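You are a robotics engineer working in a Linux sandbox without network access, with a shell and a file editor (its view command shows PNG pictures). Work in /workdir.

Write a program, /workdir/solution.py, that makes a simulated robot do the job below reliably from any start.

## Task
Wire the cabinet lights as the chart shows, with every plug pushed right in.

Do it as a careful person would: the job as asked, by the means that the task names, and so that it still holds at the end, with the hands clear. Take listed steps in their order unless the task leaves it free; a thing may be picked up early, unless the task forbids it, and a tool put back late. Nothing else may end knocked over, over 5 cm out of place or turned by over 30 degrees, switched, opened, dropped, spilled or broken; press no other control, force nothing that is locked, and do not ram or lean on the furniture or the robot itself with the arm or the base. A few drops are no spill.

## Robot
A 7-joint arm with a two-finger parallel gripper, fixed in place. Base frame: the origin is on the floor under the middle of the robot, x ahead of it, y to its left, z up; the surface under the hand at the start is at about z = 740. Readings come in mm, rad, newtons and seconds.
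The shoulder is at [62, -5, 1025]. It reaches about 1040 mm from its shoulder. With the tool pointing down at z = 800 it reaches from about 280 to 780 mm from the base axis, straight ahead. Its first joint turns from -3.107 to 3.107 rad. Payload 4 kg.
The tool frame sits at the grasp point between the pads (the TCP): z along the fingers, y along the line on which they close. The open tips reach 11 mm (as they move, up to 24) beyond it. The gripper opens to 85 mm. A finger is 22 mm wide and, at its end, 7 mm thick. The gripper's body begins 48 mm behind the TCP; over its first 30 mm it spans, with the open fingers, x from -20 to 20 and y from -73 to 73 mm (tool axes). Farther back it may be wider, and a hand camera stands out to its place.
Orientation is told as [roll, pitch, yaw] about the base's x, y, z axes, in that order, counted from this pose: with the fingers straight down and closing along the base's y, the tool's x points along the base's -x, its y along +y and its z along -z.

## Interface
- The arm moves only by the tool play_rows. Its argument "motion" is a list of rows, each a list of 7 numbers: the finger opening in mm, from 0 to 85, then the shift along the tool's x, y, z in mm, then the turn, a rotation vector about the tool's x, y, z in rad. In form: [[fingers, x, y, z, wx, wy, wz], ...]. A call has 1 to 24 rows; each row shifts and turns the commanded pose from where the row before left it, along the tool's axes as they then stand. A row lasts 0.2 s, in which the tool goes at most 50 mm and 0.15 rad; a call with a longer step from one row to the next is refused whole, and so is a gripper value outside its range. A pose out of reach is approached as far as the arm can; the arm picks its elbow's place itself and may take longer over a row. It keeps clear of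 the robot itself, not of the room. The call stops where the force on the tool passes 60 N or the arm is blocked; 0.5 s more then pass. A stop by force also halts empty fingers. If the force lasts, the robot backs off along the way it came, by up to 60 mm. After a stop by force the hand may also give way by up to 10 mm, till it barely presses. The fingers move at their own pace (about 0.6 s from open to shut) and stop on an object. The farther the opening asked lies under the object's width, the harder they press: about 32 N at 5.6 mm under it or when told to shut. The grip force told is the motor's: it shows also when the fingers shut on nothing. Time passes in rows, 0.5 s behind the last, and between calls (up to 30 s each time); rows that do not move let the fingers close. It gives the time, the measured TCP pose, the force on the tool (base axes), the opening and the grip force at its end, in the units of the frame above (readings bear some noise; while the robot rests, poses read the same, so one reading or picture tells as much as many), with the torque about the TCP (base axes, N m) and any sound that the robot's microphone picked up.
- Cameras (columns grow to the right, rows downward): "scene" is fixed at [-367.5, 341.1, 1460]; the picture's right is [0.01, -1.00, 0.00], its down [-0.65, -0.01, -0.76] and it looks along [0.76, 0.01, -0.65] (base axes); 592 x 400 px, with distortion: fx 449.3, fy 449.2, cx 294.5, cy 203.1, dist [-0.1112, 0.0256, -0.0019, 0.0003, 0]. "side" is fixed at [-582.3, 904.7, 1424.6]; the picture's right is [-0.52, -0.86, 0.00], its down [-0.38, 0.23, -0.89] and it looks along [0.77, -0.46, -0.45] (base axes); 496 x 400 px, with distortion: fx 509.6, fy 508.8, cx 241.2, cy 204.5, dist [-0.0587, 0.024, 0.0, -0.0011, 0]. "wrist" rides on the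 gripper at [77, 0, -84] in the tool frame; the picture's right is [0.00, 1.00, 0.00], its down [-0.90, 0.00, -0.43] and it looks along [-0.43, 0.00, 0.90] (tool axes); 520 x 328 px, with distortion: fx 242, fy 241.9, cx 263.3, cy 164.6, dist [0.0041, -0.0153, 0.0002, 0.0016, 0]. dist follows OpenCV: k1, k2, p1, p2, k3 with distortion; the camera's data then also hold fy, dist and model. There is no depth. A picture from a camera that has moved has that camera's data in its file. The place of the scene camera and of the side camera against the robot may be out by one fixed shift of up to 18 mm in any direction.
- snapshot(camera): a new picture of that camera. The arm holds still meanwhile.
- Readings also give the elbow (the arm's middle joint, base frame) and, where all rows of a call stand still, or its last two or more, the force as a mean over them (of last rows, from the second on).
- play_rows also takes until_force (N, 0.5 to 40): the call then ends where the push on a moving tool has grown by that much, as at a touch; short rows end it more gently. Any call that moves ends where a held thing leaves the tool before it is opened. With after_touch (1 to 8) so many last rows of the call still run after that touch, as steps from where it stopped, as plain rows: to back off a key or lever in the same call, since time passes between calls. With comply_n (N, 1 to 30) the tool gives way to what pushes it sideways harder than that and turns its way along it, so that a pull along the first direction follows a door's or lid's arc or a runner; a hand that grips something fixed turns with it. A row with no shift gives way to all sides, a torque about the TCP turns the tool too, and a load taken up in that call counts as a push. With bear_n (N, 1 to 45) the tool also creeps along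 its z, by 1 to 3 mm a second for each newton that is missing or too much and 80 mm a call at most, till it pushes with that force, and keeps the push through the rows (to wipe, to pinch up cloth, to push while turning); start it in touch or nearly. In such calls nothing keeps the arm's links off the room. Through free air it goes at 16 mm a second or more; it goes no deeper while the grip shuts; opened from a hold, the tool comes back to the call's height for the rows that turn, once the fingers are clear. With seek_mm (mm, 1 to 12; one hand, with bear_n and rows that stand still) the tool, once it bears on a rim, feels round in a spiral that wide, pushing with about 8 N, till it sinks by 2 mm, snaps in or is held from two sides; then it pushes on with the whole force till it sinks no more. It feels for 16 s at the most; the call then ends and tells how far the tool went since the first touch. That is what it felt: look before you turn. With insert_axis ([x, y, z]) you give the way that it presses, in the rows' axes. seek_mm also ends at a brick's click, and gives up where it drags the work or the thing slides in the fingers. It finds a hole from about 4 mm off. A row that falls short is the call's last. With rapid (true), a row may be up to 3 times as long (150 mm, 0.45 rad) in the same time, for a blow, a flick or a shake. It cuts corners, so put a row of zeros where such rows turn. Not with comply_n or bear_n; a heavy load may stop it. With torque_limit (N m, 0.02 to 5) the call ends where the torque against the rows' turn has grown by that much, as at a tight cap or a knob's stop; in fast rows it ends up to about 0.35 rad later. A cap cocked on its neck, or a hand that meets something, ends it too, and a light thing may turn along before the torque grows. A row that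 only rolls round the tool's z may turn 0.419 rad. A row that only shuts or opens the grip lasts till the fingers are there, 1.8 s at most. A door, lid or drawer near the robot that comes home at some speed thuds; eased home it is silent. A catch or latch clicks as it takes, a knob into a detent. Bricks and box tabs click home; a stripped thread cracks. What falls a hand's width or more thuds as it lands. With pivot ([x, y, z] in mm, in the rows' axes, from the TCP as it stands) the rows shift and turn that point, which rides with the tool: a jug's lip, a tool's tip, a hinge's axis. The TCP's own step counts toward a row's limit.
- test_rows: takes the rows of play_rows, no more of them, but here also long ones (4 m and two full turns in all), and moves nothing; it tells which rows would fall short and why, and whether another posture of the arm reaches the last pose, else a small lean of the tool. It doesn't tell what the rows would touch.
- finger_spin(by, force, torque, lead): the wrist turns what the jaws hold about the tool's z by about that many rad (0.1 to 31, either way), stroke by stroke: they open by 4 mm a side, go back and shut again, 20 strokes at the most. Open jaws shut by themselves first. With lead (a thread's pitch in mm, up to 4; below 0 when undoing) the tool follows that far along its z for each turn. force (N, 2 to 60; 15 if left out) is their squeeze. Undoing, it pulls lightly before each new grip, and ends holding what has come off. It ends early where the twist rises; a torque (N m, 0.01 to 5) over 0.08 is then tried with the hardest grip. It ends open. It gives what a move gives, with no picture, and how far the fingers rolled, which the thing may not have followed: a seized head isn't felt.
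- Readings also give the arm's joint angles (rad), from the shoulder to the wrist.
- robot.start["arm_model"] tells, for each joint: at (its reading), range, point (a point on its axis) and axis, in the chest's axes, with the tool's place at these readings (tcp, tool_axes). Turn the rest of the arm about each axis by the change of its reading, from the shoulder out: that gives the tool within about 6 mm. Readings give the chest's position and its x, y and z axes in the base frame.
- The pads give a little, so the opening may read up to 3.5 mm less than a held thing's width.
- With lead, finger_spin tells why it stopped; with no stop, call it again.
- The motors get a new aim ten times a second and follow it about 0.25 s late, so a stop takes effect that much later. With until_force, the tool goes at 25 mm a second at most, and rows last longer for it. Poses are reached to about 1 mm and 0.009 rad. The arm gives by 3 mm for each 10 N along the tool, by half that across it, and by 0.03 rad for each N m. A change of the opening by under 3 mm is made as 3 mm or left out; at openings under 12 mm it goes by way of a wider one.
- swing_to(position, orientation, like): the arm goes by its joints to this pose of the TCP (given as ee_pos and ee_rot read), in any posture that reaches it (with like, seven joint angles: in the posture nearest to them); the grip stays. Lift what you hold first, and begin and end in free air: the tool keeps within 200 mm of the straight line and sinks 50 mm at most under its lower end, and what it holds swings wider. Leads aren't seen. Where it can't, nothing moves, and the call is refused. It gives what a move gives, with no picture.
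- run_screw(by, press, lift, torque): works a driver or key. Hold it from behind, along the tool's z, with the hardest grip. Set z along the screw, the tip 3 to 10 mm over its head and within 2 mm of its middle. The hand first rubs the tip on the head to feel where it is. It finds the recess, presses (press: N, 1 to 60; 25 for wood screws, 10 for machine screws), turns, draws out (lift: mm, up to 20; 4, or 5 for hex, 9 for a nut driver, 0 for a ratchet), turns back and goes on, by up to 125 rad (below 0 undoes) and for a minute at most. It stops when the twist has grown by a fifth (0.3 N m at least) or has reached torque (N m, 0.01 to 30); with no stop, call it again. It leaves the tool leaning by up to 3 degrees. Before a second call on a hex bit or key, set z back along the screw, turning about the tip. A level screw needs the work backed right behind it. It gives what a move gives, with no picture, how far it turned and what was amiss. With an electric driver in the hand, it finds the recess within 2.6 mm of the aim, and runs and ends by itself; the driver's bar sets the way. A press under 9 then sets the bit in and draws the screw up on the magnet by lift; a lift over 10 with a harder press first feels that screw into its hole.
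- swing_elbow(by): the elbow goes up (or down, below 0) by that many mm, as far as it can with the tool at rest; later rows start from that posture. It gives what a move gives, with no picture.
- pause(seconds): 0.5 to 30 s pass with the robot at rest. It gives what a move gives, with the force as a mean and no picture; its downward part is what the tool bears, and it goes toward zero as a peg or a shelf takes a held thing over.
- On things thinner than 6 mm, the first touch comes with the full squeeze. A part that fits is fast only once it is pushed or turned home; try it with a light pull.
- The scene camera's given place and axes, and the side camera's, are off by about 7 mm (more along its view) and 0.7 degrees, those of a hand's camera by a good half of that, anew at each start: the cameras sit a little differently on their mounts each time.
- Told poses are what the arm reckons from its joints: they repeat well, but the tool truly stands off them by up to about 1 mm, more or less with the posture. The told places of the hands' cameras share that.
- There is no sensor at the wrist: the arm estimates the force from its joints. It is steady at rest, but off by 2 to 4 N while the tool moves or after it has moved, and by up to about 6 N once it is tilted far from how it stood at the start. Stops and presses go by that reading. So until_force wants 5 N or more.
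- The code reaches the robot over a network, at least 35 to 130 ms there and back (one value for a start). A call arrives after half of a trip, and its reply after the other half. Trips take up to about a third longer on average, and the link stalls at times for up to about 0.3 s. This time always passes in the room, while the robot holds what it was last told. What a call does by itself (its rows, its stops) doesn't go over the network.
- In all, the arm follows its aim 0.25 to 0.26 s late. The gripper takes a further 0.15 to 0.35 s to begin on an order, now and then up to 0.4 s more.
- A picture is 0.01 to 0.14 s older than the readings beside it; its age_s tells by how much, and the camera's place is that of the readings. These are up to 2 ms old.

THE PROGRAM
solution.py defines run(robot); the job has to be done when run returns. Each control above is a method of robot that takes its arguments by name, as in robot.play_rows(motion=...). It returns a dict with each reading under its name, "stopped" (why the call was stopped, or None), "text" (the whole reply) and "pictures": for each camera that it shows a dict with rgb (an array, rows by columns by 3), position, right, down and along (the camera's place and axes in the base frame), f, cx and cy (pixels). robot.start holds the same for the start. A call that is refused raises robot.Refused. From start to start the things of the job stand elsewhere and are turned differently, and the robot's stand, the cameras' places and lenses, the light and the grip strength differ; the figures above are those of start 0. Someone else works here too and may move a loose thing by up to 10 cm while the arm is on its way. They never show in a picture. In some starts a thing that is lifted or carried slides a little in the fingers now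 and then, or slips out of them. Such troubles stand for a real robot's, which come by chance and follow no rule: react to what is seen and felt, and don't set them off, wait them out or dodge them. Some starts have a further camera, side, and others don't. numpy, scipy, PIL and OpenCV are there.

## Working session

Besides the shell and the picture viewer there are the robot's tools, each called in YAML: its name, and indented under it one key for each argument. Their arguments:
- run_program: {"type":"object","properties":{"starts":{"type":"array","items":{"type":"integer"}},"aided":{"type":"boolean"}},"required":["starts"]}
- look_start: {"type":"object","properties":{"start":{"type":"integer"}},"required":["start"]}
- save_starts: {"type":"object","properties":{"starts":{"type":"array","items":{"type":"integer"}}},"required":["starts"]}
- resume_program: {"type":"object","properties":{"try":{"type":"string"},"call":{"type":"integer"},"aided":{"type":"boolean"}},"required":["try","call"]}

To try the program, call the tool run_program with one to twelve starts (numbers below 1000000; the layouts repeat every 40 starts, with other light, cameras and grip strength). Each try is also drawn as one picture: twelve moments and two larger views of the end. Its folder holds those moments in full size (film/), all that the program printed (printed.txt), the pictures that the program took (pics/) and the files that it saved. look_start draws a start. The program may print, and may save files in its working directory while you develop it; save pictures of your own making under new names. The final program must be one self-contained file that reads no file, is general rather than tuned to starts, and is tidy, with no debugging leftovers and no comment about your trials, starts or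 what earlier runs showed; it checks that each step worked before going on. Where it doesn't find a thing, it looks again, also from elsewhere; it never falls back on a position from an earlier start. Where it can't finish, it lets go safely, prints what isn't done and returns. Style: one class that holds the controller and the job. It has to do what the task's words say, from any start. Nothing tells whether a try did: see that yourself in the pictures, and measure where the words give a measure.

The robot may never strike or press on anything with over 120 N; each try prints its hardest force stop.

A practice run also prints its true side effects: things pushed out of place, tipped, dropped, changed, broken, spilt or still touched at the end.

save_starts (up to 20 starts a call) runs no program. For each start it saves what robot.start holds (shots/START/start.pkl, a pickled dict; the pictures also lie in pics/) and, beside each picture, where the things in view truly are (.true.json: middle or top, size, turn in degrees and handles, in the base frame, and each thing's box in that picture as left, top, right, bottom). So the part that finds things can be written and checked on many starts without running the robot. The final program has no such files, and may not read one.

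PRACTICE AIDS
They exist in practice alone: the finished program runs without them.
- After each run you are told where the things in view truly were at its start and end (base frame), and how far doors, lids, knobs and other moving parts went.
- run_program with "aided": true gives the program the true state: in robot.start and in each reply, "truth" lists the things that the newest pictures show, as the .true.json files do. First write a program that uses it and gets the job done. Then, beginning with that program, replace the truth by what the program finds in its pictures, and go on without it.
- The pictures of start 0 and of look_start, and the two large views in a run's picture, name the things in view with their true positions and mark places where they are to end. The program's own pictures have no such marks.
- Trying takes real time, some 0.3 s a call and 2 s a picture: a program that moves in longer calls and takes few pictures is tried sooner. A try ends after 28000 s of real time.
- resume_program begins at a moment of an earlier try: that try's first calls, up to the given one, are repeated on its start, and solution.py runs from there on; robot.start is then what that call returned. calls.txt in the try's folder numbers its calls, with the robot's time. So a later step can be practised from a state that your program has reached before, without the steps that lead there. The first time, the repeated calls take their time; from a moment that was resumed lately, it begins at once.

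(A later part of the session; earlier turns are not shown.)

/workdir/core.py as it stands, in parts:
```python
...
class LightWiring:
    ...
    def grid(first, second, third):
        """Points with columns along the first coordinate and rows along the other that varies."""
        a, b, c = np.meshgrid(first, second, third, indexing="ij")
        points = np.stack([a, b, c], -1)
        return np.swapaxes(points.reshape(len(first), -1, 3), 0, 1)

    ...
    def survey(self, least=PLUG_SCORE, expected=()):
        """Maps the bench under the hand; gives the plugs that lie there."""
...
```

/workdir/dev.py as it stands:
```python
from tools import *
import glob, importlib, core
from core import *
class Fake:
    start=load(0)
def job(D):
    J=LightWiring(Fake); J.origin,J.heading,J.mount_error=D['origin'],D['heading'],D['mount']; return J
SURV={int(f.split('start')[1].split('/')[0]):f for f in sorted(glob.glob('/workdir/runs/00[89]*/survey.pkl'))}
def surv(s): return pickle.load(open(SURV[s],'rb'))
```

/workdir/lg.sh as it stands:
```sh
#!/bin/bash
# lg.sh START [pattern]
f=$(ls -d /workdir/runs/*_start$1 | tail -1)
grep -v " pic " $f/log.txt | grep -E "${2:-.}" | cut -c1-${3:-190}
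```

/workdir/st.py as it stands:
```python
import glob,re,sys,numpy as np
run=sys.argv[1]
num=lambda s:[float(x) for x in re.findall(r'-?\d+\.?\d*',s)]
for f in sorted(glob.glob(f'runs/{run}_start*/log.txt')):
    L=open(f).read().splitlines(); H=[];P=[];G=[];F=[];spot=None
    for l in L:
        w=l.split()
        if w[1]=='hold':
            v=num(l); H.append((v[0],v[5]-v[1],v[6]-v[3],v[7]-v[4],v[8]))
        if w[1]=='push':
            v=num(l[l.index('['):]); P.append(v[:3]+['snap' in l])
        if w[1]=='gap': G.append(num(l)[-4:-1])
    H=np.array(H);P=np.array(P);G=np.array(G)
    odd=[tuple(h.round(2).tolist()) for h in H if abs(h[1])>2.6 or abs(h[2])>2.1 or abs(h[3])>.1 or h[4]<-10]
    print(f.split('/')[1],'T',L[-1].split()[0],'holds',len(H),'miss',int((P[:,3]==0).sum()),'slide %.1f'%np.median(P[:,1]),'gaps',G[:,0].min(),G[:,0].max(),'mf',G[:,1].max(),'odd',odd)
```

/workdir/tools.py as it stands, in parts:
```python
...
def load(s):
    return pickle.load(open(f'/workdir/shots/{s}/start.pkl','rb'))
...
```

run_program:
  starts: [24,25,26,27,28,29,30,31,32,33,34,39]

```text
start 24: the program ran to its end; ended at 455 s after 218 calls; force stops 0; side effects: none; picture: runs/023_start24/film.png
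truly, at the start (base frame, mm): black light lead middle [270.0, 205.0, 742.0]; black light plug middle [386.0, 213.0, 747.0], turned -97.0 degrees; black light plug middle [381.0, 169.0, 747.0], turned -97.0 degrees; grey light lead middle [328.0, -298.0, 743.0]; grey light plug middle [441.0, -272.0, 747.0], turned -88.0 degrees; grey light plug middle [443.0, -316.0, 747.0], turned -88.0 degrees; white light lead middle [467.0, 369.0, 743.0]; white light plug middle [580.0, 344.0, 747.0], turned -113.0 degrees; white light plug middle [563.0, 304.0, 747.0], turned -113.0 degrees; white light lead middle [543.0, -284.0, 743.0]; white light plug middle [654.0, -319.0, 747.0], turned -118.0 degrees; white light plug middle [633.0, -358.0, 747.0], turned -118.0 degrees; white light lead middle [274.0, -429.0, 742.0]; white light plug middle [390.0, -420.0, 747.0], turned -96.0 degrees; white light plug middle [385.0, -464.0, 747.0], turned -96.0 degrees; wiring chart middle [743.0, -17.0, 873.0], turned -75.0 degrees
truly, at the end (base frame, mm): black light lead middle [300.0, 211.0, 773.0]; black light plug middle [411.0, 184.0, 789.0], turned 90.0 degrees; black light plug middle [410.0, 235.0, 789.0], turned -90.0 degrees; grey light lead middle [302.0, 138.0, 764.0]; grey light plug middle [411.0, 148.0, 789.0], turned -91.0 degrees; grey light plug middle [411.0, 106.0, 789.0], turned -90.0 degrees; white light lead middle [305.0, -31.0, 765.0]; white light plug middle [411.0, 34.0, 789.0], turned -90.0 degrees; white light plug middle [410.0, -112.0, 789.0], turned -90.0 degrees; white light lead middle [307.0, -4.0, 767.0]; white light plug middle [410.0, -51.0, 789.0], turned 90.0 degrees; white light plug middle [411.0, 70.0, 789.0], turned -90.0 degrees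; white light lead middle [306.0, -85.0, 766.0]; white light plug middle [411.0, -2.0, 789.0], turned -90.0 degrees; white light plug middle [410.0, -173.0, 789.0], turned -90.0 degrees; wiring chart middle [743.0, -17.0, 873.0], turned -75.0 degrees
plugged 10 pics 42

start 25: the program ran to its end; ended at 606 s after 279 calls; force stops 0; side effects: none; picture: runs/023_start25/film.png
truly, at the start (base frame, mm): black light lead middle [220.0, 704.0, 743.0]; black light plug middle [328.0, 749.0, 747.0], turned -74.0 degrees; black light plug middle [335.0, 707.0, 747.0], turned -79.0 degrees; grey light lead middle [698.0, 183.0, 743.0]; grey light plug middle [729.0, 295.0, 747.0], turned -26.0 degrees; grey light plug middle [768.0, 276.0, 747.0], turned -26.0 degrees; white light lead middle [157.0, 730.0, 743.0]; white light plug middle [228.0, 824.0, 747.0], turned -47.0 degrees; white light plug middle [247.0, 796.0, 747.0], turned -44.0 degrees; white light lead middle [703.0, 85.0, 743.0]; white light plug middle [746.0, 193.0, 747.0], turned -32.0 degrees; white light plug middle [783.0, 170.0, 747.0], turned -32.0 degrees; white light lead middle [803.0, 155.0, 743.0]; white light plug middle [873.0, 250.0, 747.0], turned -72.0 degrees; white light plug middle [886.0, 208.0, 747.0], turned -72.0 degrees
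truly, at the end (base frame, mm): black light lead middle [222.0, 424.0, 762.0]; black light plug middle [266.0, 527.0, 789.0], turned 135.0 degrees; black light plug middle [302.0, 491.0, 789.0], turned -139.0 degrees; grey light lead middle [265.0, 373.0, 763.0]; grey light plug middle [327.0, 465.0, 788.0], turned -45.0 degrees; grey light plug middle [357.0, 436.0, 789.0], turned -45.0 degrees; white light lead middle [421.0, 231.0, 772.0]; white light plug middle [433.0, 360.0, 789.0], turned 135.0 degrees; white light plug middle [554.0, 239.0, 789.0], turned 37.0 degrees; white light lead middle [346.0, 294.0, 762.0]; white light plug middle [382.0, 410.0, 788.0], turned -45.0 degrees; white light plug middle [468.0, 325.0, 789.0], turned -45.0 degrees; white light lead middle [382.0, 264.0, 776.0]; white light plug middle [511.0, 282.0, 789.0], turned 63.0 degrees; white light plug middle [408.0, 385.0, 789.0], turned 41.0 degrees; wiring chart middle [619.0, 585.0, 873.0], turned -37.0 degrees
plugged 10 pics 52

start 26: the program ran to its end; ended at 574 s after 263 calls; force stops 0; side effects: none; picture: runs/023_start26/film.png
truly, at the start (base frame, mm): black light lead middle [108.0, 607.0, 743.0]; black light plug middle [201.0, 677.0, 747.0], turned -64.0 degrees; black light plug middle [220.0, 638.0, 747.0], turned -64.0 degrees; grey light lead middle [586.0, 210.0, 743.0]; grey light plug middle [636.0, 315.0, 747.0], turned -36.0 degrees; grey light plug middle [672.0, 289.0, 747.0], turned -36.0 degrees; white light lead middle [90.0, 750.0, 743.0]; white light plug middle [183.0, 819.0, 747.0], turned -65.0 degrees; white light plug middle [202.0, 779.0, 747.0], turned -65.0 degrees; white light lead middle [514.0,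 144.0, 743.0]; white light plug middle [564.0, 249.0, 747.0], turned -36.0 degrees; white light plug middle [599.0, 223.0, 747.0], turned -36.0 degrees; white light lead middle [651.0, 201.0, 743.0]; white light plug middle [735.0, 285.0, 747.0], turned -74.0 degrees; white light plug middle [748.0, 243.0, 747.0], turned -74.0 degrees
truly, at the end (base frame, mm): black light lead middle [165.0, 474.0, 763.0]; black light plug middle [230.0, 563.0, 789.0], turned -45.0 degrees; black light plug middle [266.0, 526.0, 789.0], turned -45.0 degrees; grey light lead middle [229.0, 413.0, 767.0]; grey light plug middle [322.0, 471.0, 789.0], turned -41.0 degrees; grey light plug middle [292.0, 501.0, 789.0], turned -45.0 degrees; white light lead middle [392.0, 256.0, 767.0]; white light plug middle [519.0, 274.0, 789.0], turned 135.0 degrees; white light plug middle [398.0, 395.0, 789.0], turned -125.0 degrees; white light lead middle [347.0, 299.0, 762.0]; white light plug middle [476.0, 317.0, 789.0], turned -47.0 degrees; white light plug middle [372.0, 420.0, 789.0], turned -45.0 degrees; white light lead middle [330.0, 316.0, 762.0]; white light plug middle [347.0, 446.0, 789.0], turned -45.0 degrees; white light plug middle [433.0, 360.0, 789.0], turned -45.0 degrees; wiring chart middle [527.0, 705.0, 873.0], turned -29.0 degrees
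plugged 10 pics 51

start 27: the program ran to its end; ended at 622 s after 304 calls; force stops 0; side effects: none; picture: runs/023_start27/film.png
truly, at the start (base frame, mm): black light lead middle [248.0, 714.0, 743.0]; black light plug middle [309.0, 720.0, 747.0], turned -20.0 degrees; black light plug middle [347.0, 700.0, 747.0], turned -21.0 degrees; grey light lead middle [413.0, 199.0, 742.0]; grey light plug middle [474.0, 298.0, 747.0], turned -42.0 degrees; grey light plug middle [506.0, 269.0, 747.0], turned -42.0 degrees; white light lead middle [155.0, 762.0, 743.0]; white light plug middle [209.0, 866.0, 747.0], turned -38.0 degrees; white light plug middle [244.0, 838.0, 747.0], turned -38.0 degrees; white light lead middle [565.0, 243.0, 743.0]; white light plug middle [668.0, 300.0, 747.0], turned -74.0 degrees; white light plug middle [680.0, 257.0, 747.0], turned -74.0 degrees; white light lead middle [683.0, 95.0, 743.0]; white light plug middle [737.0, 198.0, 747.0], turned -38.0 degrees; white light plug middle [771.0, 171.0, 747.0], turned -38.0 degrees
truly, at the end (base frame, mm): black light lead middle [183.0, 516.0, 758.0]; black light plug middle [231.0, 562.0, 789.0], turned 135.0 degrees; black light plug middle [195.0, 598.0, 789.0], turned -45.0 degrees; grey light lead middle [186.0, 453.0, 764.0]; grey light plug middle [257.0, 536.0, 789.0], turned -45.0 degrees; grey light plug middle [286.0, 507.0, 789.0], turned -45.0 degrees; white light lead middle [356.0, 292.0, 768.0]; white light plug middle [484.0, 309.0, 789.0], turned 135.0 degrees; white light plug middle [362.0, 430.0, 789.0], turned 35.0 degrees; white light lead middle [290.0, 356.0, 768.0]; white light plug middle [397.0, 396.0, 789.0], turned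 135.0 degrees; white light plug middle [312.0, 481.0, 789.0], turned -45.0 degrees; white light lead middle [308.0, 335.0, 764.0]; white light plug middle [337.0, 456.0, 789.0], turned -45.0 degrees; white light plug middle [440.0, 352.0, 789.0], turned -45.0 degrees; wiring chart middle [691.0, 615.0, 873.0], turned -65.0 degrees
push sensor IN 0 None [-0.1 -1.9 -2. ]
push sensor IN 0 None [-0.1 -1.2 -2.1]
push sensor IN 0 None [-1.2 -1.6 -1.5]
push sensor IN 0 None [-0.4  0.2 -3.5]
push sensor IN -2.5 None [-0.9 -1.4 -3.5]
push sensor IN -2.5 None [-0.5  0.  -5.8]
push sensor IN 2.5 None [-0.7 -0.9  1.1]
push sensor IN 2.5 None [-1.1 -0.  -0.5]
black lead: the plug didn't stay in
plugged 10 pics 60

start 28: the program ran to its end; ended at 530 s after 240 calls; force stops 0; side effects: none; picture: runs/023_start28/film.png
truly, at the start (base frame, mm): black light lead middle [186.0, 517.0, 743.0]; black light plug middle [240.0, 621.0, 747.0], turned -39.0 degrees; black light plug middle [274.0, 593.0, 747.0], turned -39.0 degrees; grey light lead middle [670.0, 174.0, 743.0]; grey light plug middle [748.0, 260.0, 747.0], turned -53.0 degrees; grey light plug middle [775.0, 225.0, 747.0], turned -53.0 degrees; white light lead middle [178.0, 676.0, 743.0]; white light plug middle [262.0, 756.0, 747.0], turned -57.0 degrees; white light plug middle [286.0, 719.0, 747.0], turned -57.0 degrees; white light lead middle [682.0, 19.0, 743.0]; white light plug middle [732.0, 123.0, 747.0], turned -37.0 degrees; white light plug middle [768.0, 97.0, 747.0], turned -37.0 degrees; white light lead middle [790.0, 80.0, 743.0]; white light plug middle [866.0, 172.0, 747.0], turned -68.0 degrees; white light plug middle [883.0, 132.0, 747.0], turned -68.0 degrees
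truly, at the end (base frame, mm): black light lead middle [275.0, 433.0, 774.0]; black light plug middle [373.0, 491.0, 789.0], turned 135.0 degrees; black light plug middle [336.0, 527.0, 789.0], turned -45.0 degrees; grey light lead middle [334.0, 374.0, 773.0]; grey light plug middle [428.0, 436.0, 789.0], turned 135.0 degrees; grey light plug middle [398.0, 466.0, 789.0], turned -45.0 degrees; white light lead middle [493.0, 225.0, 767.0]; white light plug middle [625.0, 239.0, 789.0], turned 135.0 degrees; white light plug middle [504.0, 360.0, 789.0], turned -45.0 degrees; white light lead middle [415.0, 296.0, 762.0]; white light plug middle [453.0, 410.0, 788.0], turned -45.0 degrees; white light plug middle [539.0, 325.0, 788.0], turned -45.0 degrees; white light lead middle [454.0, 261.0, 772.0]; white light plug middle [582.0, 282.0, 789.0], turned -149.0 degrees; white light plug middle [479.0, 385.0, 789.0], turned -31.0 degrees; wiring chart middle [729.0, 649.0, 873.0], turned -32.0 degrees
plugged 10 pics 46

start 29: the program ran to its end; ended at 517 s after 243 calls; force stops 0; side effects: none; picture: runs/023_start29/film.png
truly, at the start (base frame, mm): black light lead middle [3.0, 545.0, 744.0]; black light plug middle [102.0, 610.0, 747.0], turned -64.0 degrees; black light plug middle [115.0, 569.0, 747.0], turned -73.0 degrees; grey light lead middle [445.0, 161.0, 743.0]; grey light plug middle [523.0, 247.0, 747.0], turned -53.0 degrees; grey light plug middle [550.0, 212.0, 747.0], turned -53.0 degrees; white light lead middle [-4.0, 612.0, 743.0]; white light plug middle [50.0, 715.0, 747.0], turned -38.0 degrees; white light plug middle [83.0, 688.0, 747.0], turned -42.0 degrees; white light lead middle [613.0, 254.0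, 743.0]; white light plug middle [687.0, 343.0, 747.0], turned -82.0 degrees; white light plug middle [693.0, 299.0, 747.0], turned -82.0 degrees; white light lead middle [681.0, 93.0, 743.0]; white light plug middle [749.0, 187.0, 747.0], turned -47.0 degrees; white light plug middle [779.0, 155.0, 747.0], turned -47.0 degrees
truly, at the end (base frame, mm): black light lead middle [99.0, 467.0, 773.0]; black light plug middle [196.0, 527.0, 789.0], turned 135.0 degrees; black light plug middle [160.0, 562.0, 790.0], turned -45.0 degrees; grey light lead middle [158.0, 409.0, 774.0]; grey light plug middle [251.0, 471.0, 789.0], turned 135.0 degrees; grey light plug middle [221.0, 501.0, 789.0], turned -45.0 degrees; white light lead middle [248.0, 323.0, 768.0]; white light plug middle [362.0, 360.0, 789.0], turned 135.0 degrees; white light plug middle [276.0, 446.0, 789.0], turned -45.0 degrees; white light lead middle [335.0, 313.0, 775.0]; white light plug middle [405.0, 317.0, 789.0], turned -45.0 degrees; white light plug middle [302.0, 420.0, 789.0], turned -45.0 degrees; white light lead middle [313.0, 262.0, 764.0]; white light plug middle [327.0, 395.0, 789.0], turned -45.0 degrees; white light plug middle [448.0, 274.0, 789.0], turned -45.0 degrees; wiring chart middle [518.0, 745.0, 873.0], turned -64.0 degrees
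push light 1 0.0 None [-0.2 -7.3  0.3]
plugged 10 pics 46

start 30: the program ran to its end; ended at 512 s after 235 calls; force stops 0; side effects: none; picture: runs/023_start30/film.png
truly, at the start (base frame, mm): black light lead middle [262.0, 674.0, 743.0]; black light plug middle [306.0, 781.0, 747.0], turned -33.0 degrees; black light plug middle [343.0, 757.0, 747.0], turned -33.0 degrees; grey light lead middle [590.0, 231.0, 743.0]; grey light plug middle [650.0, 331.0, 747.0], turned -43.0 degrees; grey light plug middle [683.0, 301.0, 747.0], turned -43.0 degrees; white light lead middle [126.0, 611.0, 743.0]; white light plug middle [124.0, 727.0, 747.0], turned -10.0 degrees; white light plug middle [168.0, 720.0, 747.0], turned -10.0 degrees; white light lead middle [584.0, 184.0, 744.0]; white light plug middle [694.0, 225.0, 747.0], turned -74.0 degrees; white light plug middle [700.0, 184.0, 747.0], turned -81.0 degrees; white light lead middle [792.0, 71.0, 743.0]; white light plug middle [812.0, 185.0, 747.0], turned -21.0 degrees; white light plug middle [853.0, 170.0, 747.0], turned -21.0 degrees
truly, at the end (base frame, mm): black light lead middle [206.0, 502.0, 772.0]; black light plug middle [302.0, 562.0, 789.0], turned 135.0 degrees; black light plug middle [266.0, 598.0, 789.0], turned -45.0 degrees; grey light lead middle [262.0, 446.0, 774.0]; grey light plug middle [357.0, 507.0, 789.0], turned 135.0 degrees; grey light plug middle [327.0, 536.0, 789.0], turned -45.0 degrees; white light lead middle [361.0, 356.0, 768.0]; white light plug middle [468.0, 396.0, 789.0], turned 135.0 degrees; white light plug middle [382.0, 481.0, 789.0], turned -45.0 degrees; white light lead middle [379.0, 335.0, 765.0]; white light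 plug middle [408.0, 456.0, 789.0], turned -45.0 degrees; white light plug middle [511.0, 352.0, 789.0], turned -45.0 degrees; white light lead middle [424.0, 294.0, 771.0]; white light plug middle [554.0, 309.0, 789.0], turned 135.0 degrees; white light plug middle [433.0, 430.0, 789.0], turned -45.0 degrees; wiring chart middle [669.0, 634.0, 873.0], turned -24.0 degrees
plugged 10 pics 44

start 31: the program ran to its end; ended at 468 s after 218 calls; force stops 0; side effects: none; picture: runs/023_start31/film.png
truly, at the start (base frame, mm): black light lead middle [261.0, 533.0, 743.0]; black light plug middle [321.0, 633.0, 747.0], turned -42.0 degrees; black light plug middle [354.0, 603.0, 747.0], turned -42.0 degrees; grey light lead middle [515.0, 37.0, 743.0]; grey light plug middle [614.0, 97.0, 747.0], turned -70.0 degrees; grey light plug middle [629.0, 56.0, 747.0], turned -70.0 degrees; white light lead middle [22.0, 459.0, 743.0]; white light plug middle [67.0, 567.0, 747.0], turned -33.0 degrees; white light plug middle [104.0, 542.0, 747.0], turned -33.0 degrees; white light lead middle [707.0, 99.0, 743.0]; white light plug middle [765.0, 201.0, 747.0], turned -46.0 degrees; white light plug middle [796.0, 169.0, 747.0], turned -46.0 degrees; white light lead middle [661.0, -154.0, 743.0]; white light plug middle [704.0, -46.0, 747.0], turned -33.0 degrees; white light plug middle [741.0, -70.0, 747.0], turned -33.0 degrees
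truly, at the end (base frame, mm): black light lead middle [164.0, 333.0, 764.0]; black light plug middle [230.0, 421.0, 789.0], turned -45.0 degrees; black light plug middle [266.0, 385.0, 789.0], turned -45.0 degrees; grey light lead middle [224.0, 273.0, 763.0]; grey light plug middle [292.0, 359.0, 789.0], turned -45.0 degrees; grey light plug middle [321.0, 330.0, 789.0], turned -45.0 degrees; white light lead middle [388.0, 119.0, 766.0]; white light plug middle [519.0, 132.0, 789.0], turned 135.0 degrees; white light plug middle [398.0, 254.0, 789.0], turned -45.0 degrees; white light lead middle [314.0, 185.0, 762.0]; white light plug middle [347.0, 304.0, 789.0], turned -45.0 degrees; white light plug middle [433.0, 219.0, 789.0], turned -45.0 degrees; white light lead middle [354.0, 149.0, 767.0]; white light plug middle [476.0, 176.0, 789.0], turned 135.0 degrees; white light plug middle [372.0, 279.0, 789.0], turned -45.0 degrees; wiring chart middle [651.0, 466.0, 873.0], turned -58.0 degrees
plugged 10 pics 42

start 32: the program ran to its end; ended at 793 s after 354 calls; force stops 0; side effects: none; picture: runs/023_start32/film.png
truly, at the start (base frame, mm): black light lead middle [177.0, 375.0, 743.0]; black light plug middle [189.0, 491.0, 747.0], turned -17.0 degrees; black light plug middle [231.0, 478.0, 747.0], turned -17.0 degrees; grey light lead middle [526.0, 84.0, 743.0]; grey light plug middle [520.0, 200.0, 747.0], turned -8.0 degrees; grey light plug middle [564.0, 194.0, 747.0], turned -8.0 degrees; white light lead middle [172.0, 643.0, 743.0]; white light plug middle [229.0, 745.0, 747.0], turned -40.0 degrees; white light plug middle [263.0, 716.0, 747.0], turned -40.0 degrees; white light lead middle [682.0,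 162.0, 743.0]; white light plug middle [741.0, 263.0, 747.0], turned -41.0 degrees; white light plug middle [774.0, 233.0, 747.0], turned -41.0 degrees; white light lead middle [827.0, 78.0, 743.0]; white light plug middle [826.0, 195.0, 747.0], turned -11.0 degrees; white light plug middle [869.0, 187.0, 747.0], turned -11.0 degrees
truly, at the end (base frame, mm): black light lead middle [129.0, 439.0, 763.0]; black light plug middle [195.0, 527.0, 789.0], turned -45.0 degrees; black light plug middle [231.0, 491.0, 789.0], turned -45.0 degrees; grey light lead middle [187.0, 382.0, 763.0]; grey light plug middle [256.0, 466.0, 789.0], turned -45.0 degrees; grey light plug middle [286.0, 436.0, 789.0], turned -45.0 degrees; white light lead middle [342.0, 237.0, 767.0]; white light plug middle [363.0, 360.0, 789.0], turned -45.0 degrees; white light plug middle [483.0, 239.0, 789.0], turned 47.0 degrees; white light lead middle [287.0, 283.0, 770.0]; white light plug middle [312.0, 410.0, 789.0], turned -45.0 degrees; white light plug middle [397.0, 325.0, 789.0], turned -45.0 degrees; white light lead middle [327.0, 255.0, 764.0]; white light plug middle [440.0, 282.0, 789.0], turned 135.0 degrees; white light plug middle [337.0, 385.0, 789.0], turned -45.0 degrees; wiring chart middle [506.0, 694.0, 873.0], turned -47.0 degrees
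white lead: the lead couldn't be carried on (None)
white lead: the lead couldn't be carried on (None)
white lead: the lead doesn't lie as it was seen
plugged 10 pics 70

start 33: the program ran to its end; ended at 499 s after 238 calls; force stops 0; side effects: none; picture: runs/023_start33/film.png
truly, at the start (base frame, mm): black light lead middle [353.0, 514.0, 743.0]; black light plug middle [410.0, 570.0, 747.0], turned -6.0 degrees; black light plug middle [454.0, 565.0, 747.0], turned -6.0 degrees; grey light lead middle [616.0, -36.0, 743.0]; grey light plug middle [656.0, 74.0, 747.0], turned -31.0 degrees; grey light plug middle [693.0, 51.0, 747.0], turned -31.0 degrees; white light lead middle [128.0, 526.0, 743.0]; white light plug middle [156.0, 638.0, 747.0], turned -25.0 degrees; white light plug middle [196.0, 620.0, 747.0], turned -25.0 degrees; white light lead middle [721.0, 133.0, 743.0]; white light plug middle [758.0, 235.0, 747.0], turned -71.0 degrees; white light plug middle [772.0, 194.0, 747.0], turned -71.0 degrees; white light lead middle [816.0, -37.0, 743.0]; white light plug middle [853.0, 73.0, 747.0], turned -30.0 degrees; white light plug middle [891.0, 52.0, 747.0], turned -30.0 degrees
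truly, at the end (base frame, mm): black light lead middle [266.0, 331.0, 760.0]; black light plug middle [337.0, 385.0, 789.0], turned 135.0 degrees; black light plug middle [301.0, 421.0, 789.0], turned -45.0 degrees; grey light lead middle [293.0, 275.0, 765.0]; grey light plug middle [362.0, 360.0, 789.0], turned -45.0 degrees; grey light plug middle [392.0, 330.0, 789.0], turned -45.0 degrees; white light lead middle [382.0, 189.0, 761.0]; white light plug middle [418.0, 304.0, 789.0], turned -45.0 degrees; white light plug middle [503.0, 219.0, 789.0], turned -45.0 degrees; white light lead middle [441.0, 141.0, 762.0]; white light plug middle [443.0, 279.0, 789.0], turned -45.0 degrees; white light plug middle [546.0, 176.0, 789.0], turned -45.0 degrees; white light lead middle [453.0, 123.0, 764.0]; white light plug middle [469.0, 253.0, 789.0], turned -45.0 degrees; white light plug middle [589.0, 133.0, 789.0], turned -45.0 degrees; wiring chart middle [780.0, 436.0, 873.0], turned -51.0 degrees
plugged 10 pics 45

start 34: the program ran to its end; ended at 591 s after 269 calls; force stops 0; side effects: none; picture: runs/023_start34/film.png
truly, at the start (base frame, mm): black light lead middle [214.0, 634.0, 745.0]; black light plug middle [315.0, 690.0, 747.0], turned -75.0 degrees; black light plug middle [327.0, 648.0, 747.0], turned -75.0 degrees; grey light lead middle [642.0, 160.0, 743.0]; grey light plug middle [678.0, 271.0, 747.0], turned -29.0 degrees; grey light plug middle [716.0, 250.0, 747.0], turned -29.0 degrees; white light lead middle [161.0, 536.0, 743.0]; white light plug middle [197.0, 647.0, 747.0], turned -29.0 degrees; white light plug middle [236.0, 625.0, 747.0], turned -29.0 degrees; white light lead middle [713.0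, 17.0, 743.0]; white light plug middle [747.0, 128.0, 747.0], turned -28.0 degrees; white light plug middle [786.0, 107.0, 747.0], turned -28.0 degrees; white light lead middle [678.0, -90.0, 743.0]; white light plug middle [774.0, -27.0, 747.0], turned -63.0 degrees; white light plug middle [792.0, -63.0, 747.0], turned -68.0 degrees
truly, at the end (base frame, mm): black light lead middle [201.0, 379.0, 763.0]; black light plug middle [302.0, 420.0, 790.0], turned -45.0 degrees; black light plug middle [266.0, 456.0, 789.0], turned -45.0 degrees; grey light lead middle [263.0, 315.0, 758.0]; grey light plug middle [357.0, 365.0, 789.0], turned -45.0 degrees; grey light plug middle [327.0, 395.0, 789.0], turned -45.0 degrees; white light lead middle [397.0, 181.0, 766.0]; white light plug middle [511.0, 211.0, 789.0], turned 135.0 degrees; white light plug middle [408.0, 314.0, 789.0], turned -45.0 degrees; white light lead middle [345.0, 224.0, 764.0]; white light plug middle [382.0, 340.0, 789.0], turned -45.0 degrees; white light plug middle [468.0, 254.0, 789.0], turned -45.0 degrees; white light lead middle [415.0, 160.0, 766.0]; white light plug middle [433.0, 289.0, 789.0], turned -45.0 degrees; white light plug middle [554.0, 168.0, 789.0], turned -45.0 degrees; wiring chart middle [676.0, 592.0, 873.0], turned -59.0 degrees
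grey lead: the lead couldn't be carried on (None)
grey lead: the fingers met something on the way down
grey lead: the lead couldn't be carried on (None)
push sensor OUT 0 None [ 0.9 -7.6  2.4]
plugged 10 pics 52

start 39: the program ran to its end; ended at 797 s after 356 calls; force stops 0; side effects: none; picture: runs/023_start39/film.png
truly, at the start (base frame, mm): black light lead middle [281.0, 448.0, 743.0]; black light plug middle [314.0, 555.0, 747.0], turned -18.0 degrees; black light plug middle [356.0, 541.0, 747.0], turned -18.0 degrees; grey light lead middle [748.0, 119.0, 743.0]; grey light plug middle [776.0, 223.0, 747.0], turned -10.0 degrees; grey light plug middle [819.0, 215.0, 747.0], turned -10.0 degrees; white light lead middle [227.0, 569.0, 743.0]; white light plug middle [265.0, 679.0, 747.0], turned -30.0 degrees; white light plug middle [303.0, 657.0, 747.0], turned -30.0 degrees; white light lead middle [750.0, 39.0, 743.0]; white light plug middle [803.0, 142.0, 747.0], turned -38.0 degrees; white light plug middle [838.0, 115.0, 747.0], turned -38.0 degrees; white light lead middle [881.0, 10.0, 743.0]; white light plug middle [907.0, 123.0, 747.0], turned -24.0 degrees; white light plug middle [947.0, 106.0, 747.0], turned -24.0 degrees
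truly, at the end (base frame, mm): black light lead middle [225.0, 363.0, 778.0]; black light plug middle [301.0, 421.0, 789.0], turned 135.0 degrees; black light plug middle [337.0, 385.0, 789.0], turned -46.0 degrees; grey light lead middle [283.0, 303.0, 762.0]; grey light plug middle [362.0, 360.0, 789.0], turned -45.0 degrees; grey light plug middle [392.0, 330.0, 789.0], turned -45.0 degrees; white light lead middle [396.0, 178.0, 767.0]; white light plug middle [503.0, 219.0, 789.0], turned 135.0 degrees; white light plug middle [418.0, 304.0, 789.0], turned -45.0 degrees; white light lead middle [414.0, 158.0, 766.0]; white light plug middle [443.0, 279.0, 789.0], turned -45.0 degrees; white light plug middle [546.0, 176.0, 789.0], turned -45.0 degrees; white light lead middle [459.0, 118.0, 768.0]; white light plug middle [589.0, 133.0, 789.0], turned 135.0 degrees; white light plug middle [468.0, 253.0, 789.0], turned -45.0 degrees; wiring chart middle [611.0, 600.0, 873.0], turned -34.0 degrees
black lead: the lead couldn't be carried on (None)
black lead: the lead doesn't lie as it was seen
black lead: the fingers didn't shut on the lead as expected
push sensor IN 0 None [ 0.7 -7.2 -3.9]
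grey lead: the lead couldn't be carried on (None)
plugged 10 pics 73
```

```bash
cd /workdir; ./lg.sh 27 . 170 | awk '$1>25 && $1<260' | grep -v " stop \| note " | cut -c1-170 | head -48
```

```text
32 fit 23 [0.8  1.41 1.47] [206.323 607.313   0.786  -0.308   1.77   -1.318   0.002   0.001  -0.001]
32 fit 22 [0.8  1.38 1.54] [206.349 607.142   0.786  -0.224   1.828  -1.466   0.002  -0.     -0.001]
37 survey [-71.  74. 974.] [('w', -137.0, 192.0, 9, 0.97), ('w', -181.0, 186.0, 8, 0.94), ('b', 36.0, 165.0, 23, 0.95)]
41 survey [ 42. 158. 845.] [('b', -5.0, 152.0, 25, 0.96), ('b', 36.0, 166.0, 24, 0.96), ('w', -185.0, 186.0, 17, 0.51), ('w', -138.0, 190.0, 11, 0.52)]
41 grasp black [ 36. 166. 747.] [1.2 0.2 0.1] 30 5.5 1.0
48 shut 14.5 [-3.8  0.7 23.2] [-0.9  0.6  1.1]
68 spot [240. -85. 747.]
80 hold [-3.8  0.7 23.2] 0.2 -> -4.75 23.0 0.16 -4.9 13.9
85 push driver OUT 0 snap [-1.5  0.7  1.4] [-3. -2.  1.] 13.9 [ 1.   1.  -0.7  1.3 -2.3 -1.  -1.1]
90 survey [241. -82. 896.] [('g', 410.0, -30.0, 0, 0.86), ('g', 457.0, -29.0, 1, 0.55)]
93 survey [139. -82. 895.] [('g', 411.0, -29.0, 2, 0.78), ('b', 153.0, -76.0, -132, 0.51)]
95 survey [331. -82. 896.] [('g', 411.0, -30.0, 1, 0.93), ('b', 154.0, -77.0, -132, 0.54), ('g', 458.0, -28.0, -164, 0.47)]
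99 survey [ 39. -82. 895.] [('b', 152.0, -76.0, -131, 0.46)]
103 survey [149. -73. 841.] [('b', 146.0, -71.0, 56, 0.47)]
103 grasp black [146. -71. 747.] [1.77 0.   0.  ] 30 18.0 0.68
110 shut 13.9 [-3.8  0.1 20.7] [-2.   0.5  0.2]
114 hold [-3.8  0.1 20.7] 0.0 -> -2.5 20.0 0.1 -5.9 13.9
120 push sensor IN 0 None [-0.1 -1.9 -2. ] [-0. -7. -1.] 13.9 [ 0.9  1.  -0.7  1.4 -2.4 -1.  -1. ]
124 push sensor IN 0 None [-0.1 -1.2 -2.1] [ 2. -5.  0.] 13.9 [ 0.9  1.  -0.8  1.3 -2.4 -1.1 -1. ]
127 hold [-3.8  0.1 20.7] 0.0 -> -1.75 20.0 0.08 -6.0 13.9
132 push sensor IN 0 None [-1.2 -1.6 -1.5] [ 1. -7.  3.] 13.9 [ 0.9  1.  -0.7  1.3 -2.4 -1.1 -1. ]
137 push sensor IN 0 None [-0.4  0.2 -3.5] [ 1. -6.  2.] 13.9 [ 0.9  1.  -0.8  1.2 -2.4 -1.2 -0.9]
140 hold [-3.8  0.1 20.7] 0.0 -> 0.0 20.0 0.06 -6.5 13.9
145 push sensor IN -2.5 None [-0.9 -1.4 -3.5] [-1. -5. -0.] 13.9 [ 0.9  1.  -0.8  1.3 -2.4 -1.1 -1. ]
150 push sensor IN -2.5 None [-0.5  0.  -5.8] [ 0. -6.  2.] 13.9 [ 0.9  1.1 -0.8  1.2 -2.4 -1.2 -0.9]
152 hold [-3.8  0.1 20.7] 0.0 -> 0.0 21.0 0.08 -6.7 13.9
158 push sensor IN 2.5 None [-0.7 -0.9  1.1] [-0. -4.  1.] 13.9 [ 0.9  1.  -0.8  1.3 -2.4 -1.1 -1. ]
161 push sensor IN 2.5 None [-1.1 -0.  -0.5] [ 1. -6.  3.] 13.9 [ 0.9  1.  -0.8  1.3 -2.4 -1.1 -1. ]
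166 gap sensor IN -2.0 0.398 0.0 466
166 MISHAP the plug didn't stay in
166 put_down [ 51.  11. 875.] False None None 85.2 [-2. -1. -1.]
168 survey [ 51. -48. 896.] [('b', 44.0, -35.0, -114, 0.47)]
170 survey [-50. -48. 895.] [('w', -137.0, 192.0, 8, 0.96), ('b', 45.0, -34.0, -114, 0.95)]
176 survey [ 50. -40. 844.] [('b', 42.0, -34.0, -115, 0.78)]
176 grasp black [ 42. -34. 747.] [ 8.21  0.5  -0.1 ] 23 4.8 2.34
182 shut 13.9 [ 4.2  0.7 23.7] [-1.9  1.7  1. ]
183 put_down [ 49. -39. 840.] True None None 13.9 [-3.  1. -0.]
202 survey [ 90. -83. 895.] [('b', 87.0, -72.0, -29, 0.46)]
205 survey [-10. -83. 896.] [('b', 86.0, -72.0, -27, 0.46)]
207 survey [180. -83. 896.] [('g', 413.0, -29.0, -1, 0.84), ('g', 459.0, -27.0, -2, 0.66), ('b', 86.0, -72.0, -29, 0.45)]
211 survey [-110.  -82.  895.] [('w', -182.0, 186.0, 7, 0.93), ('w', -138.0, 191.0, 7, 0.9), ('b', 86.0, -72.0, -29, 0.45)]
214 survey [ 84. -76. 841.] [('b', 87.0, -71.0, -29, 0.49)]
214 grasp black [ 87. -71. 747.] [6.56 0.   0.  ] 30 30.7 0.49
221 shut 13.9 [-3.9 -0.2 19.8] [-2.6  0.7  0.6]
225 hold [-3.9 -0.2 19.8] 0.0 -> -2.5 19.5 0.02 -6.0 13.9
230 push sensor IN 0 snap [-1.4  1.7 -0.9] [-3. -2. -3.] 13.9 [ 0.9  1.  -0.8  1.3 -2.4 -1.1 -1. ]
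236 survey [413.   0. 937.] [('g', 410.0, -30.0, 2, 0.96), ('w', 586.0, 87.0, -30, 0.94), ('g', 454.0, -28.0, 3, 0.87), ('w', 669.0, 86.0, 5, 0.75)]
239 survey [409. -35. 842.] [('g', 409.0, -29.0, 2, 0.98), ('g', 454.0, -27.0, 1, 0.85)]
```

```bash
cd /workdir && for s in 32 34 39; do echo == $s; ./lg.sh $s "grasp|MISHAP|put_down|posture|shut|spot" 130 | grep -B3 -A1 MISHAP | grep -v "^--"; done
```

```text
== 32
290 grasp white [-86. 167. 747.] [7.15 0.2  0.  ] 30 10.6 0.4
297 shut 14.0 [-3.8  0.5 20.9] [-0.3 -0.8 -0. ]
317 spot [441. -85. 747.]
325 MISHAP the lead couldn't be carried on (None)
325 put_down [ 444.  -29. 1240.] True None None 14.0 [-0. -0. -0.]
475 put_down [ 481. -110.  842.] True None None 14.8 [-1. -2. -4.]
503 shut 14.0 [-4.1 -1.  20.1] [-0.7  0.2 -0.1]
526 spot [341. -70. 747.]
528 MISHAP the lead couldn't be carried on (None)
528 put_down [ 290.  -20. 1240.] True None None 14.0 [-0. -0.  0.]
561 MISHAP the lead doesn't lie as it was seen
561 put_down [ 271. -101.  842.] False None None 56.0 [-2. -1.  2.]
== 34
119 grasp grey [465. 159. 747.] [1.07 0.1  0.  ] 30 10.8 0.34
126 shut 14.0 [-3.9 -0.3 19.6] [ 1.  -1.1  0.7]
146 spot [327. -85. 747.]
150 MISHAP the lead couldn't be carried on (None)
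150 put_down [ 353.  -23. 1240.] True None None 14.0 [1. 1. 1.]
181 grasp grey [354. -74. 747.] [7.24 0.   0.  ] 30 48.7 0.59
186 MISHAP the fingers met something on the way down
186 put_down [354. -78. 777.] False stopped in row 14: the force on the tool changed by as much as was asked; the commanded pose n
198 grasp None [ 330. -138.  742.] [0.7 0.  0. ] 16 42.5 0.52
205 shut 2.4 [ 0.2  0.3 22.9] [ 1.  -0.7  0.5]
226 MISHAP the lead couldn't be carried on (None)
226 put_down [ 349.  -37. 1232.] True None None 2.4 [ 1. -1.  0.]
== 39
40 grasp black [-85.  89. 747.] [7.52 0.   0.  ] 30 6.3 0.4
47 shut 13.9 [-3.7 -0.2 19.6] [-0.8  0.8 -0.4]
67 spot [240. -85. 747.]
72 MISHAP the lead couldn't be carried on (None)
72 put_down [ 244.  -27. 1240.] True None None 13.9 [-1.  1. -1.]
109 MISHAP the lead doesn't lie as it was seen
109 put_down [241. -86. 842.] False None None 56.1 [ 0.  1. -0.]
158 put_down [  0. -87. 854.] True None None 2.6 [-1.  0. -1.]
181 grasp black [186. -87. 747.] [5.6 0.  0. ] 30 30.1 -0.34
187 shut 19.5 [-4.1 -0.  20.3] [ 0.3  0.1 -0.2]
187 MISHAP the fingers didn't shut on the lead as expected
187 put_down [182. -87. 767.] False None None 19.5 [ 0.  0. -0.]
341 grasp grey [334. -89. 747.] [6.48 0.   0.  ] 30 44.7 -0.48
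348 shut 13.9 [-3.8 -0.1 20.2] [-0.3  2.3 -1.4]
368 spot [267. -85. 747.]
369 MISHAP the lead couldn't be carried on (None)
369 put_down [ 327.  -39. 1240.] True None None 13.9 [ 0. -0. -1.]
```

```bash
cd /workdir && cat pv.py && python3 -c "
from tools import *
s=load(0); print([ (round(j['range'][0],2),round(j['range'][1],2)) for j in s['arm_model']['joints']] if 'joints' in s['arm_model'] else s['arm_model'])" | cut -c1-600; python3 pv.py 27 93 103 114 202
```

```text
# pv.py START t1 t2 ... : pictures nearest those times, from the latest run of START (or RUN_startN)
import sys
from dev import *
d=sys.argv[1]; d='runs/'+d if 'start' in d else sorted(glob.glob(f'runs/*_start{d}'))[-1]
D=pickle.load(open(d+'/survey.pkl','rb')); ims=[]
crop='c' in sys.argv
for t in [a for a in sys.argv[2:] if a!='c']:
    p=min(D['pics'],key=lambda p:abs(p['t']-float(t))); im=np.ascontiguousarray(p['rgb'][::-1,::-1])
    if crop: im=cv2.resize(im[10:200,185:335],None,fx=2.5,fy=2.5,interpolation=cv2.INTER_CUBIC)
    cv2.putText(im,f"{p['t']:.0f}",(5,im.shape[0]-6),0,.6,(255,0,0),2); ims.append(im)
grid(ims,5 if crop else 3,'tmp/a.png',1 if crop else 1.15)
{'at': [0.28466, 0.31573, -0.45152, 1.6434, 0.14521, 1.21597, 2.37347], 'range': [[-3.05433, 3.05433], [-2.19911, 2.19911], [-3.05433, 3.05433], [0.03491, 2.53073], [-3.05433, 3.05433], [-2.04204, 2.04204], [-3.05433, 3.05433]], 'point': [[60.0, 0.0, -128.4], [61.5, -5.2, 0.0], [126.0, 7.1, 200.0], [184.5, 30.2, 400.8], [321.0, 170.6, 329.3], [392.4, 239.7, 292.4], [392.3, 239.8, 125.0]], 'axis': [[0.0, 0.0, 1.0], [-0.2809, 0.9598, 0.0], [-0.2979, -0.0872, -0.9506], [-0.6508, 0.747, 0.1355], [-0.6749, -0.651, 0.3475], [-0.6943, 0.7197, -0.0002], [0.0, 0.0002, 1.0]], 'slides': [False, False, Fa
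```

View /workdir/tmp/a.png

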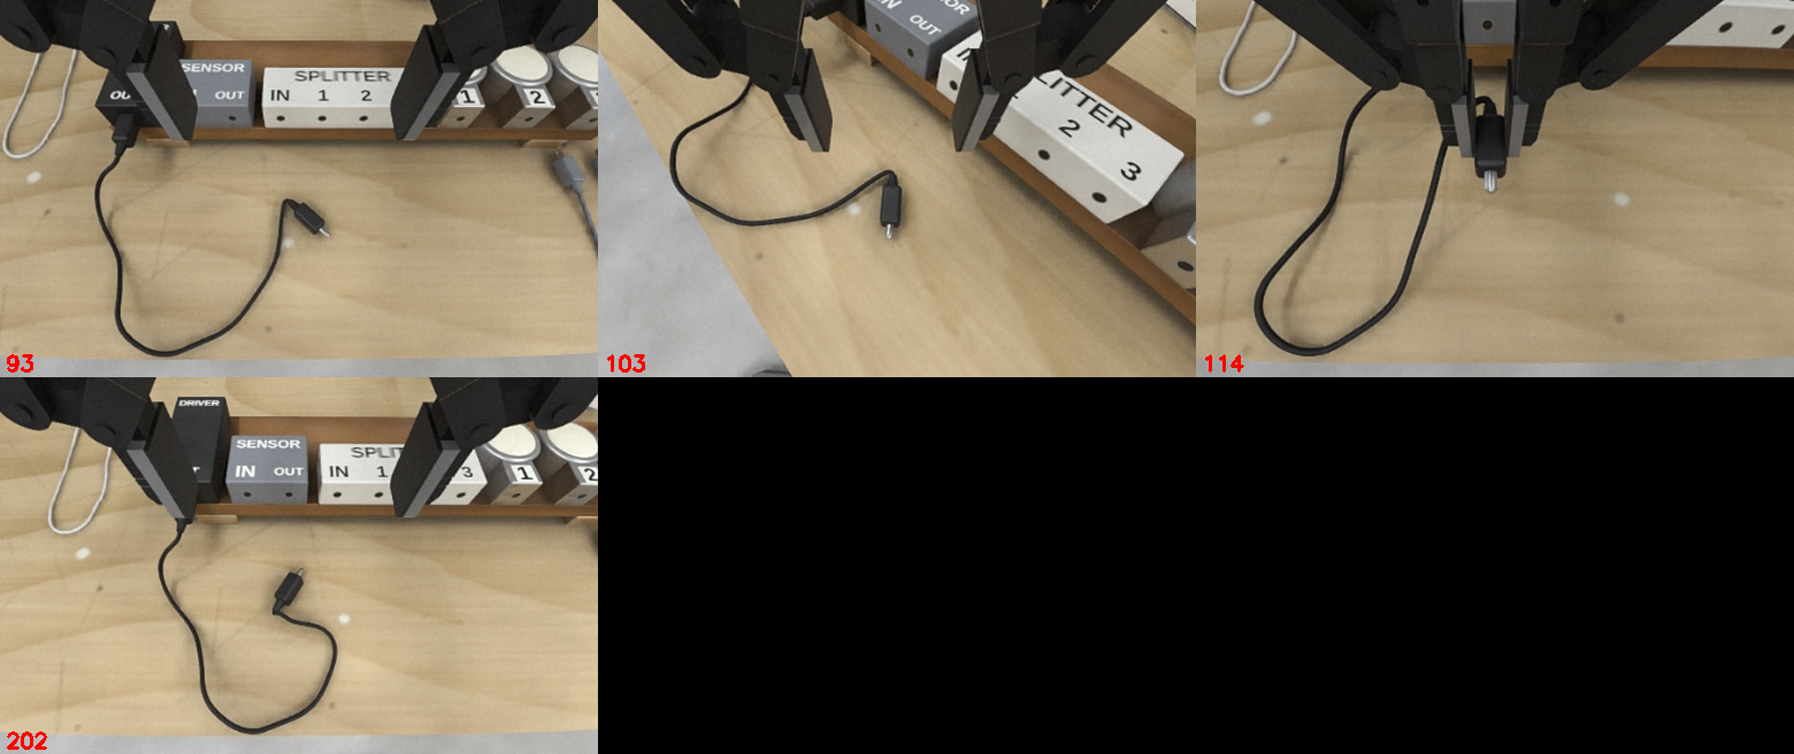

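```bash
cd /workdir && for s in 29 34 39; do echo == $s; ./lg.sh $s "grasp|shut|hold|push" 125 | grep -B3 -A2 "push.*None" | grep -v "^--"; done; python3 st.py 023 | tail -12 | cut -c1-200
```

```text
== 29
486 hold [-3.8 -0.1 20.2] 0.0 -> -4.0 20.0 0.0 -7.4 13.9
491 push light 3 0 snap [-0.2  0.8 -0.5] [-0. -1.  2.] 13.9 [ 0.2  0.8 -0.7  1.7 -2.5 -0.9 -0.4]
510 shut 13.9 [-4.1 -0.1 19.5] [ 0.3 -0.   1.6]
513 push light 1 0.0 None [-0.2 -7.3  0.3] [-0. -1.  2.] 13.9 [ 0.4  0.8 -0.7  1.7 -2.5 -0.9 -0.6]
== 34
255 grasp grey [345. -93. 747.] [7.55 0.   0.  ] 30 21.1 -0.36
262 shut 14.0 [-3.9  0.2 20.3] [ 1.4 -1.6 -0.5]
292 hold [-3.9  0.2 20.3] 0.0 -> -2.0 17.5 0.24 -7.0 14.0
297 push sensor OUT 0 None [ 0.9 -7.6  2.4] [ 2. -2.  4.] 14.0 [ 0.8  0.6 -0.3  2.  -2.6 -0.4 -0.7]
300 hold [-3.9  0.2 20.3] 0.0 -> -0.25 18.0 0.28 -8.4 14.0
305 push sensor OUT 0 snap [ 0.8 -0.1 -0.2] [ 3. -3.  4.] 14.0 [ 0.9  0.6 -0.2  2.  -2.5 -0.3 -0.8]
== 39
249 grasp black [263. -99. 747.] [1. 0. 0.] 30 71.5 -0.49
256 shut 13.9 [-4.5 -0.3 20. ] [1.5 0.1 0.1]
261 hold [-4.5 -0.3 20. ] 0.0 -> -3.0 16.0 0.36 -6.8 13.9
266 push sensor IN 0 None [ 0.7 -7.2 -3.9] [ 0.  0. -1.] 13.9 [ 0.9  0.6 -0.1  2.1 -2.2 -0.2 -1.1]
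269 hold [-4.5 -0.3 20. ] 0.0 -> -3.5 20.5 0.0 -6.5 13.9
275 push sensor IN 0 snap [ 0.8  0.1 -0.7] [ 1. -1. -1.] 13.9 [ 0.6  0.8 -0.6  1.7 -2.6 -0.8 -0.7]
023_start24 T 453 holds 10 miss 0 slide 1.4 gaps -0.5 0.75 mf 0.029 odd []
023_start25 T 604 holds 10 miss 0 slide 1.6 gaps -0.75 0.75 mf 0.033 odd [(421.0, -0.35, -2.0, 0.16, -9.2), (447.0, 0.05, -2.4, -0.14, -8.2), (561.0, -3.0, 0.7, 0.02, -8.6)]
023_start26 T 572 holds 10 miss 0 slide 1.3 gaps -0.75 0.25 mf 0.019 odd []
023_start27 T 620 holds 14 miss 8 slide 0.5 gaps -2.0 0.75 mf 0.398 odd [(140.0, 3.8, -0.7, 0.06, -6.5), (152.0, 3.8, 0.3, 0.08, -6.7)]
023_start28 T 528 holds 10 miss 0 slide 1.4 gaps -0.25 0.75 mf 0.017 odd []
023_start29 T 513 holds 10 miss 1 slide 1.1 gaps -1.25 7.75 mf 0.097 odd []
023_start30 T 510 holds 10 miss 0 slide 1.0 gaps -1.0 0.0 mf 0.042 odd [(495.0, -0.15, -1.6, -0.2, -8.4)]
023_start31 T 466 holds 10 miss 0 slide 1.2 gaps -1.0 0.75 mf 0.019 odd []
023_start32 T 792 holds 11 miss 0 slide 1.5 gaps -1.25 0.25 mf 0.034 odd [(608.0, 1.5, -3.8, 0.3, -8.9)]
023_start33 T 498 holds 10 miss 0 slide 1.1 gaps -1.5 1.0 mf 0.039 odd [(108.0, -3.2, 0.7, 0.0, -4.2), (458.0, 0.4, -3.9, 0.32, -8.1)]
023_start34 T 589 holds 11 miss 1 slide 1.0 gaps -1.0 0.5 mf 0.027 odd [(292.0, 1.9, -2.8, 0.24, -7.0), (300.0, 3.65, -2.3, 0.28, -8.4)]
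023_start39 T 795 holds 11 miss 1 slide 0.8 gaps -0.75 0.25 mf 0.126 odd [(235.0, 0.85, -3.3, -0.22, -5.1), (261.0, 1.5, -4.0, 0.36, -6.8), (440.0, 0.95, -2.4, 0.18, -8.1), (781.0, 1.2, -3.1, -0.18, -
```

```bash
cd /workdir && ./lg.sh 29 "gap" 100 | tail -5; python3 - <<'E'
from dev import *
ims=[]
for s,t in [(39,261),(39,269),(34,292),(32,608),(33,458),(25,421),(39,235)]:
    D=pickle.load(open(f'runs/023_start{s}/survey.pkl','rb'))
    p=min(D['pics'],key=lambda p:abs(p['t']-t)); im=np.ascontiguousarray(p['rgb'][::-1,::-1])
    im=cv2.resize(im[50:200,210:310],None,fx=2.6,fy=2.6,interpolation=cv2.INTER_CUBIC); cv2.putText(im,f"{s}:{t}",(5,im.shape[0]-6),0,.6,(255,0,0),2); ims.append(im)
grid(ims,7,'tmp/a.png',1)
D=pickle.load(open(f'runs/023_start29/survey.pkl','rb'))
grid([np.ascontiguousarray(p['rgb'][::-1,::-1]) for p in D['pics'][-3:-1]],2,'tmp/b.png',1.2)
E
```

```text
502 gap light 3 0.25 0.016 1.0 469
502 gap light 2 0.5 0.045 1.0 479
502 gap light 1 4.75 0.097 1.0 459
503 gap light 1 7.5 0.09 1.0 459
504 gap light 1 7.75 0.075 1.0 477
```

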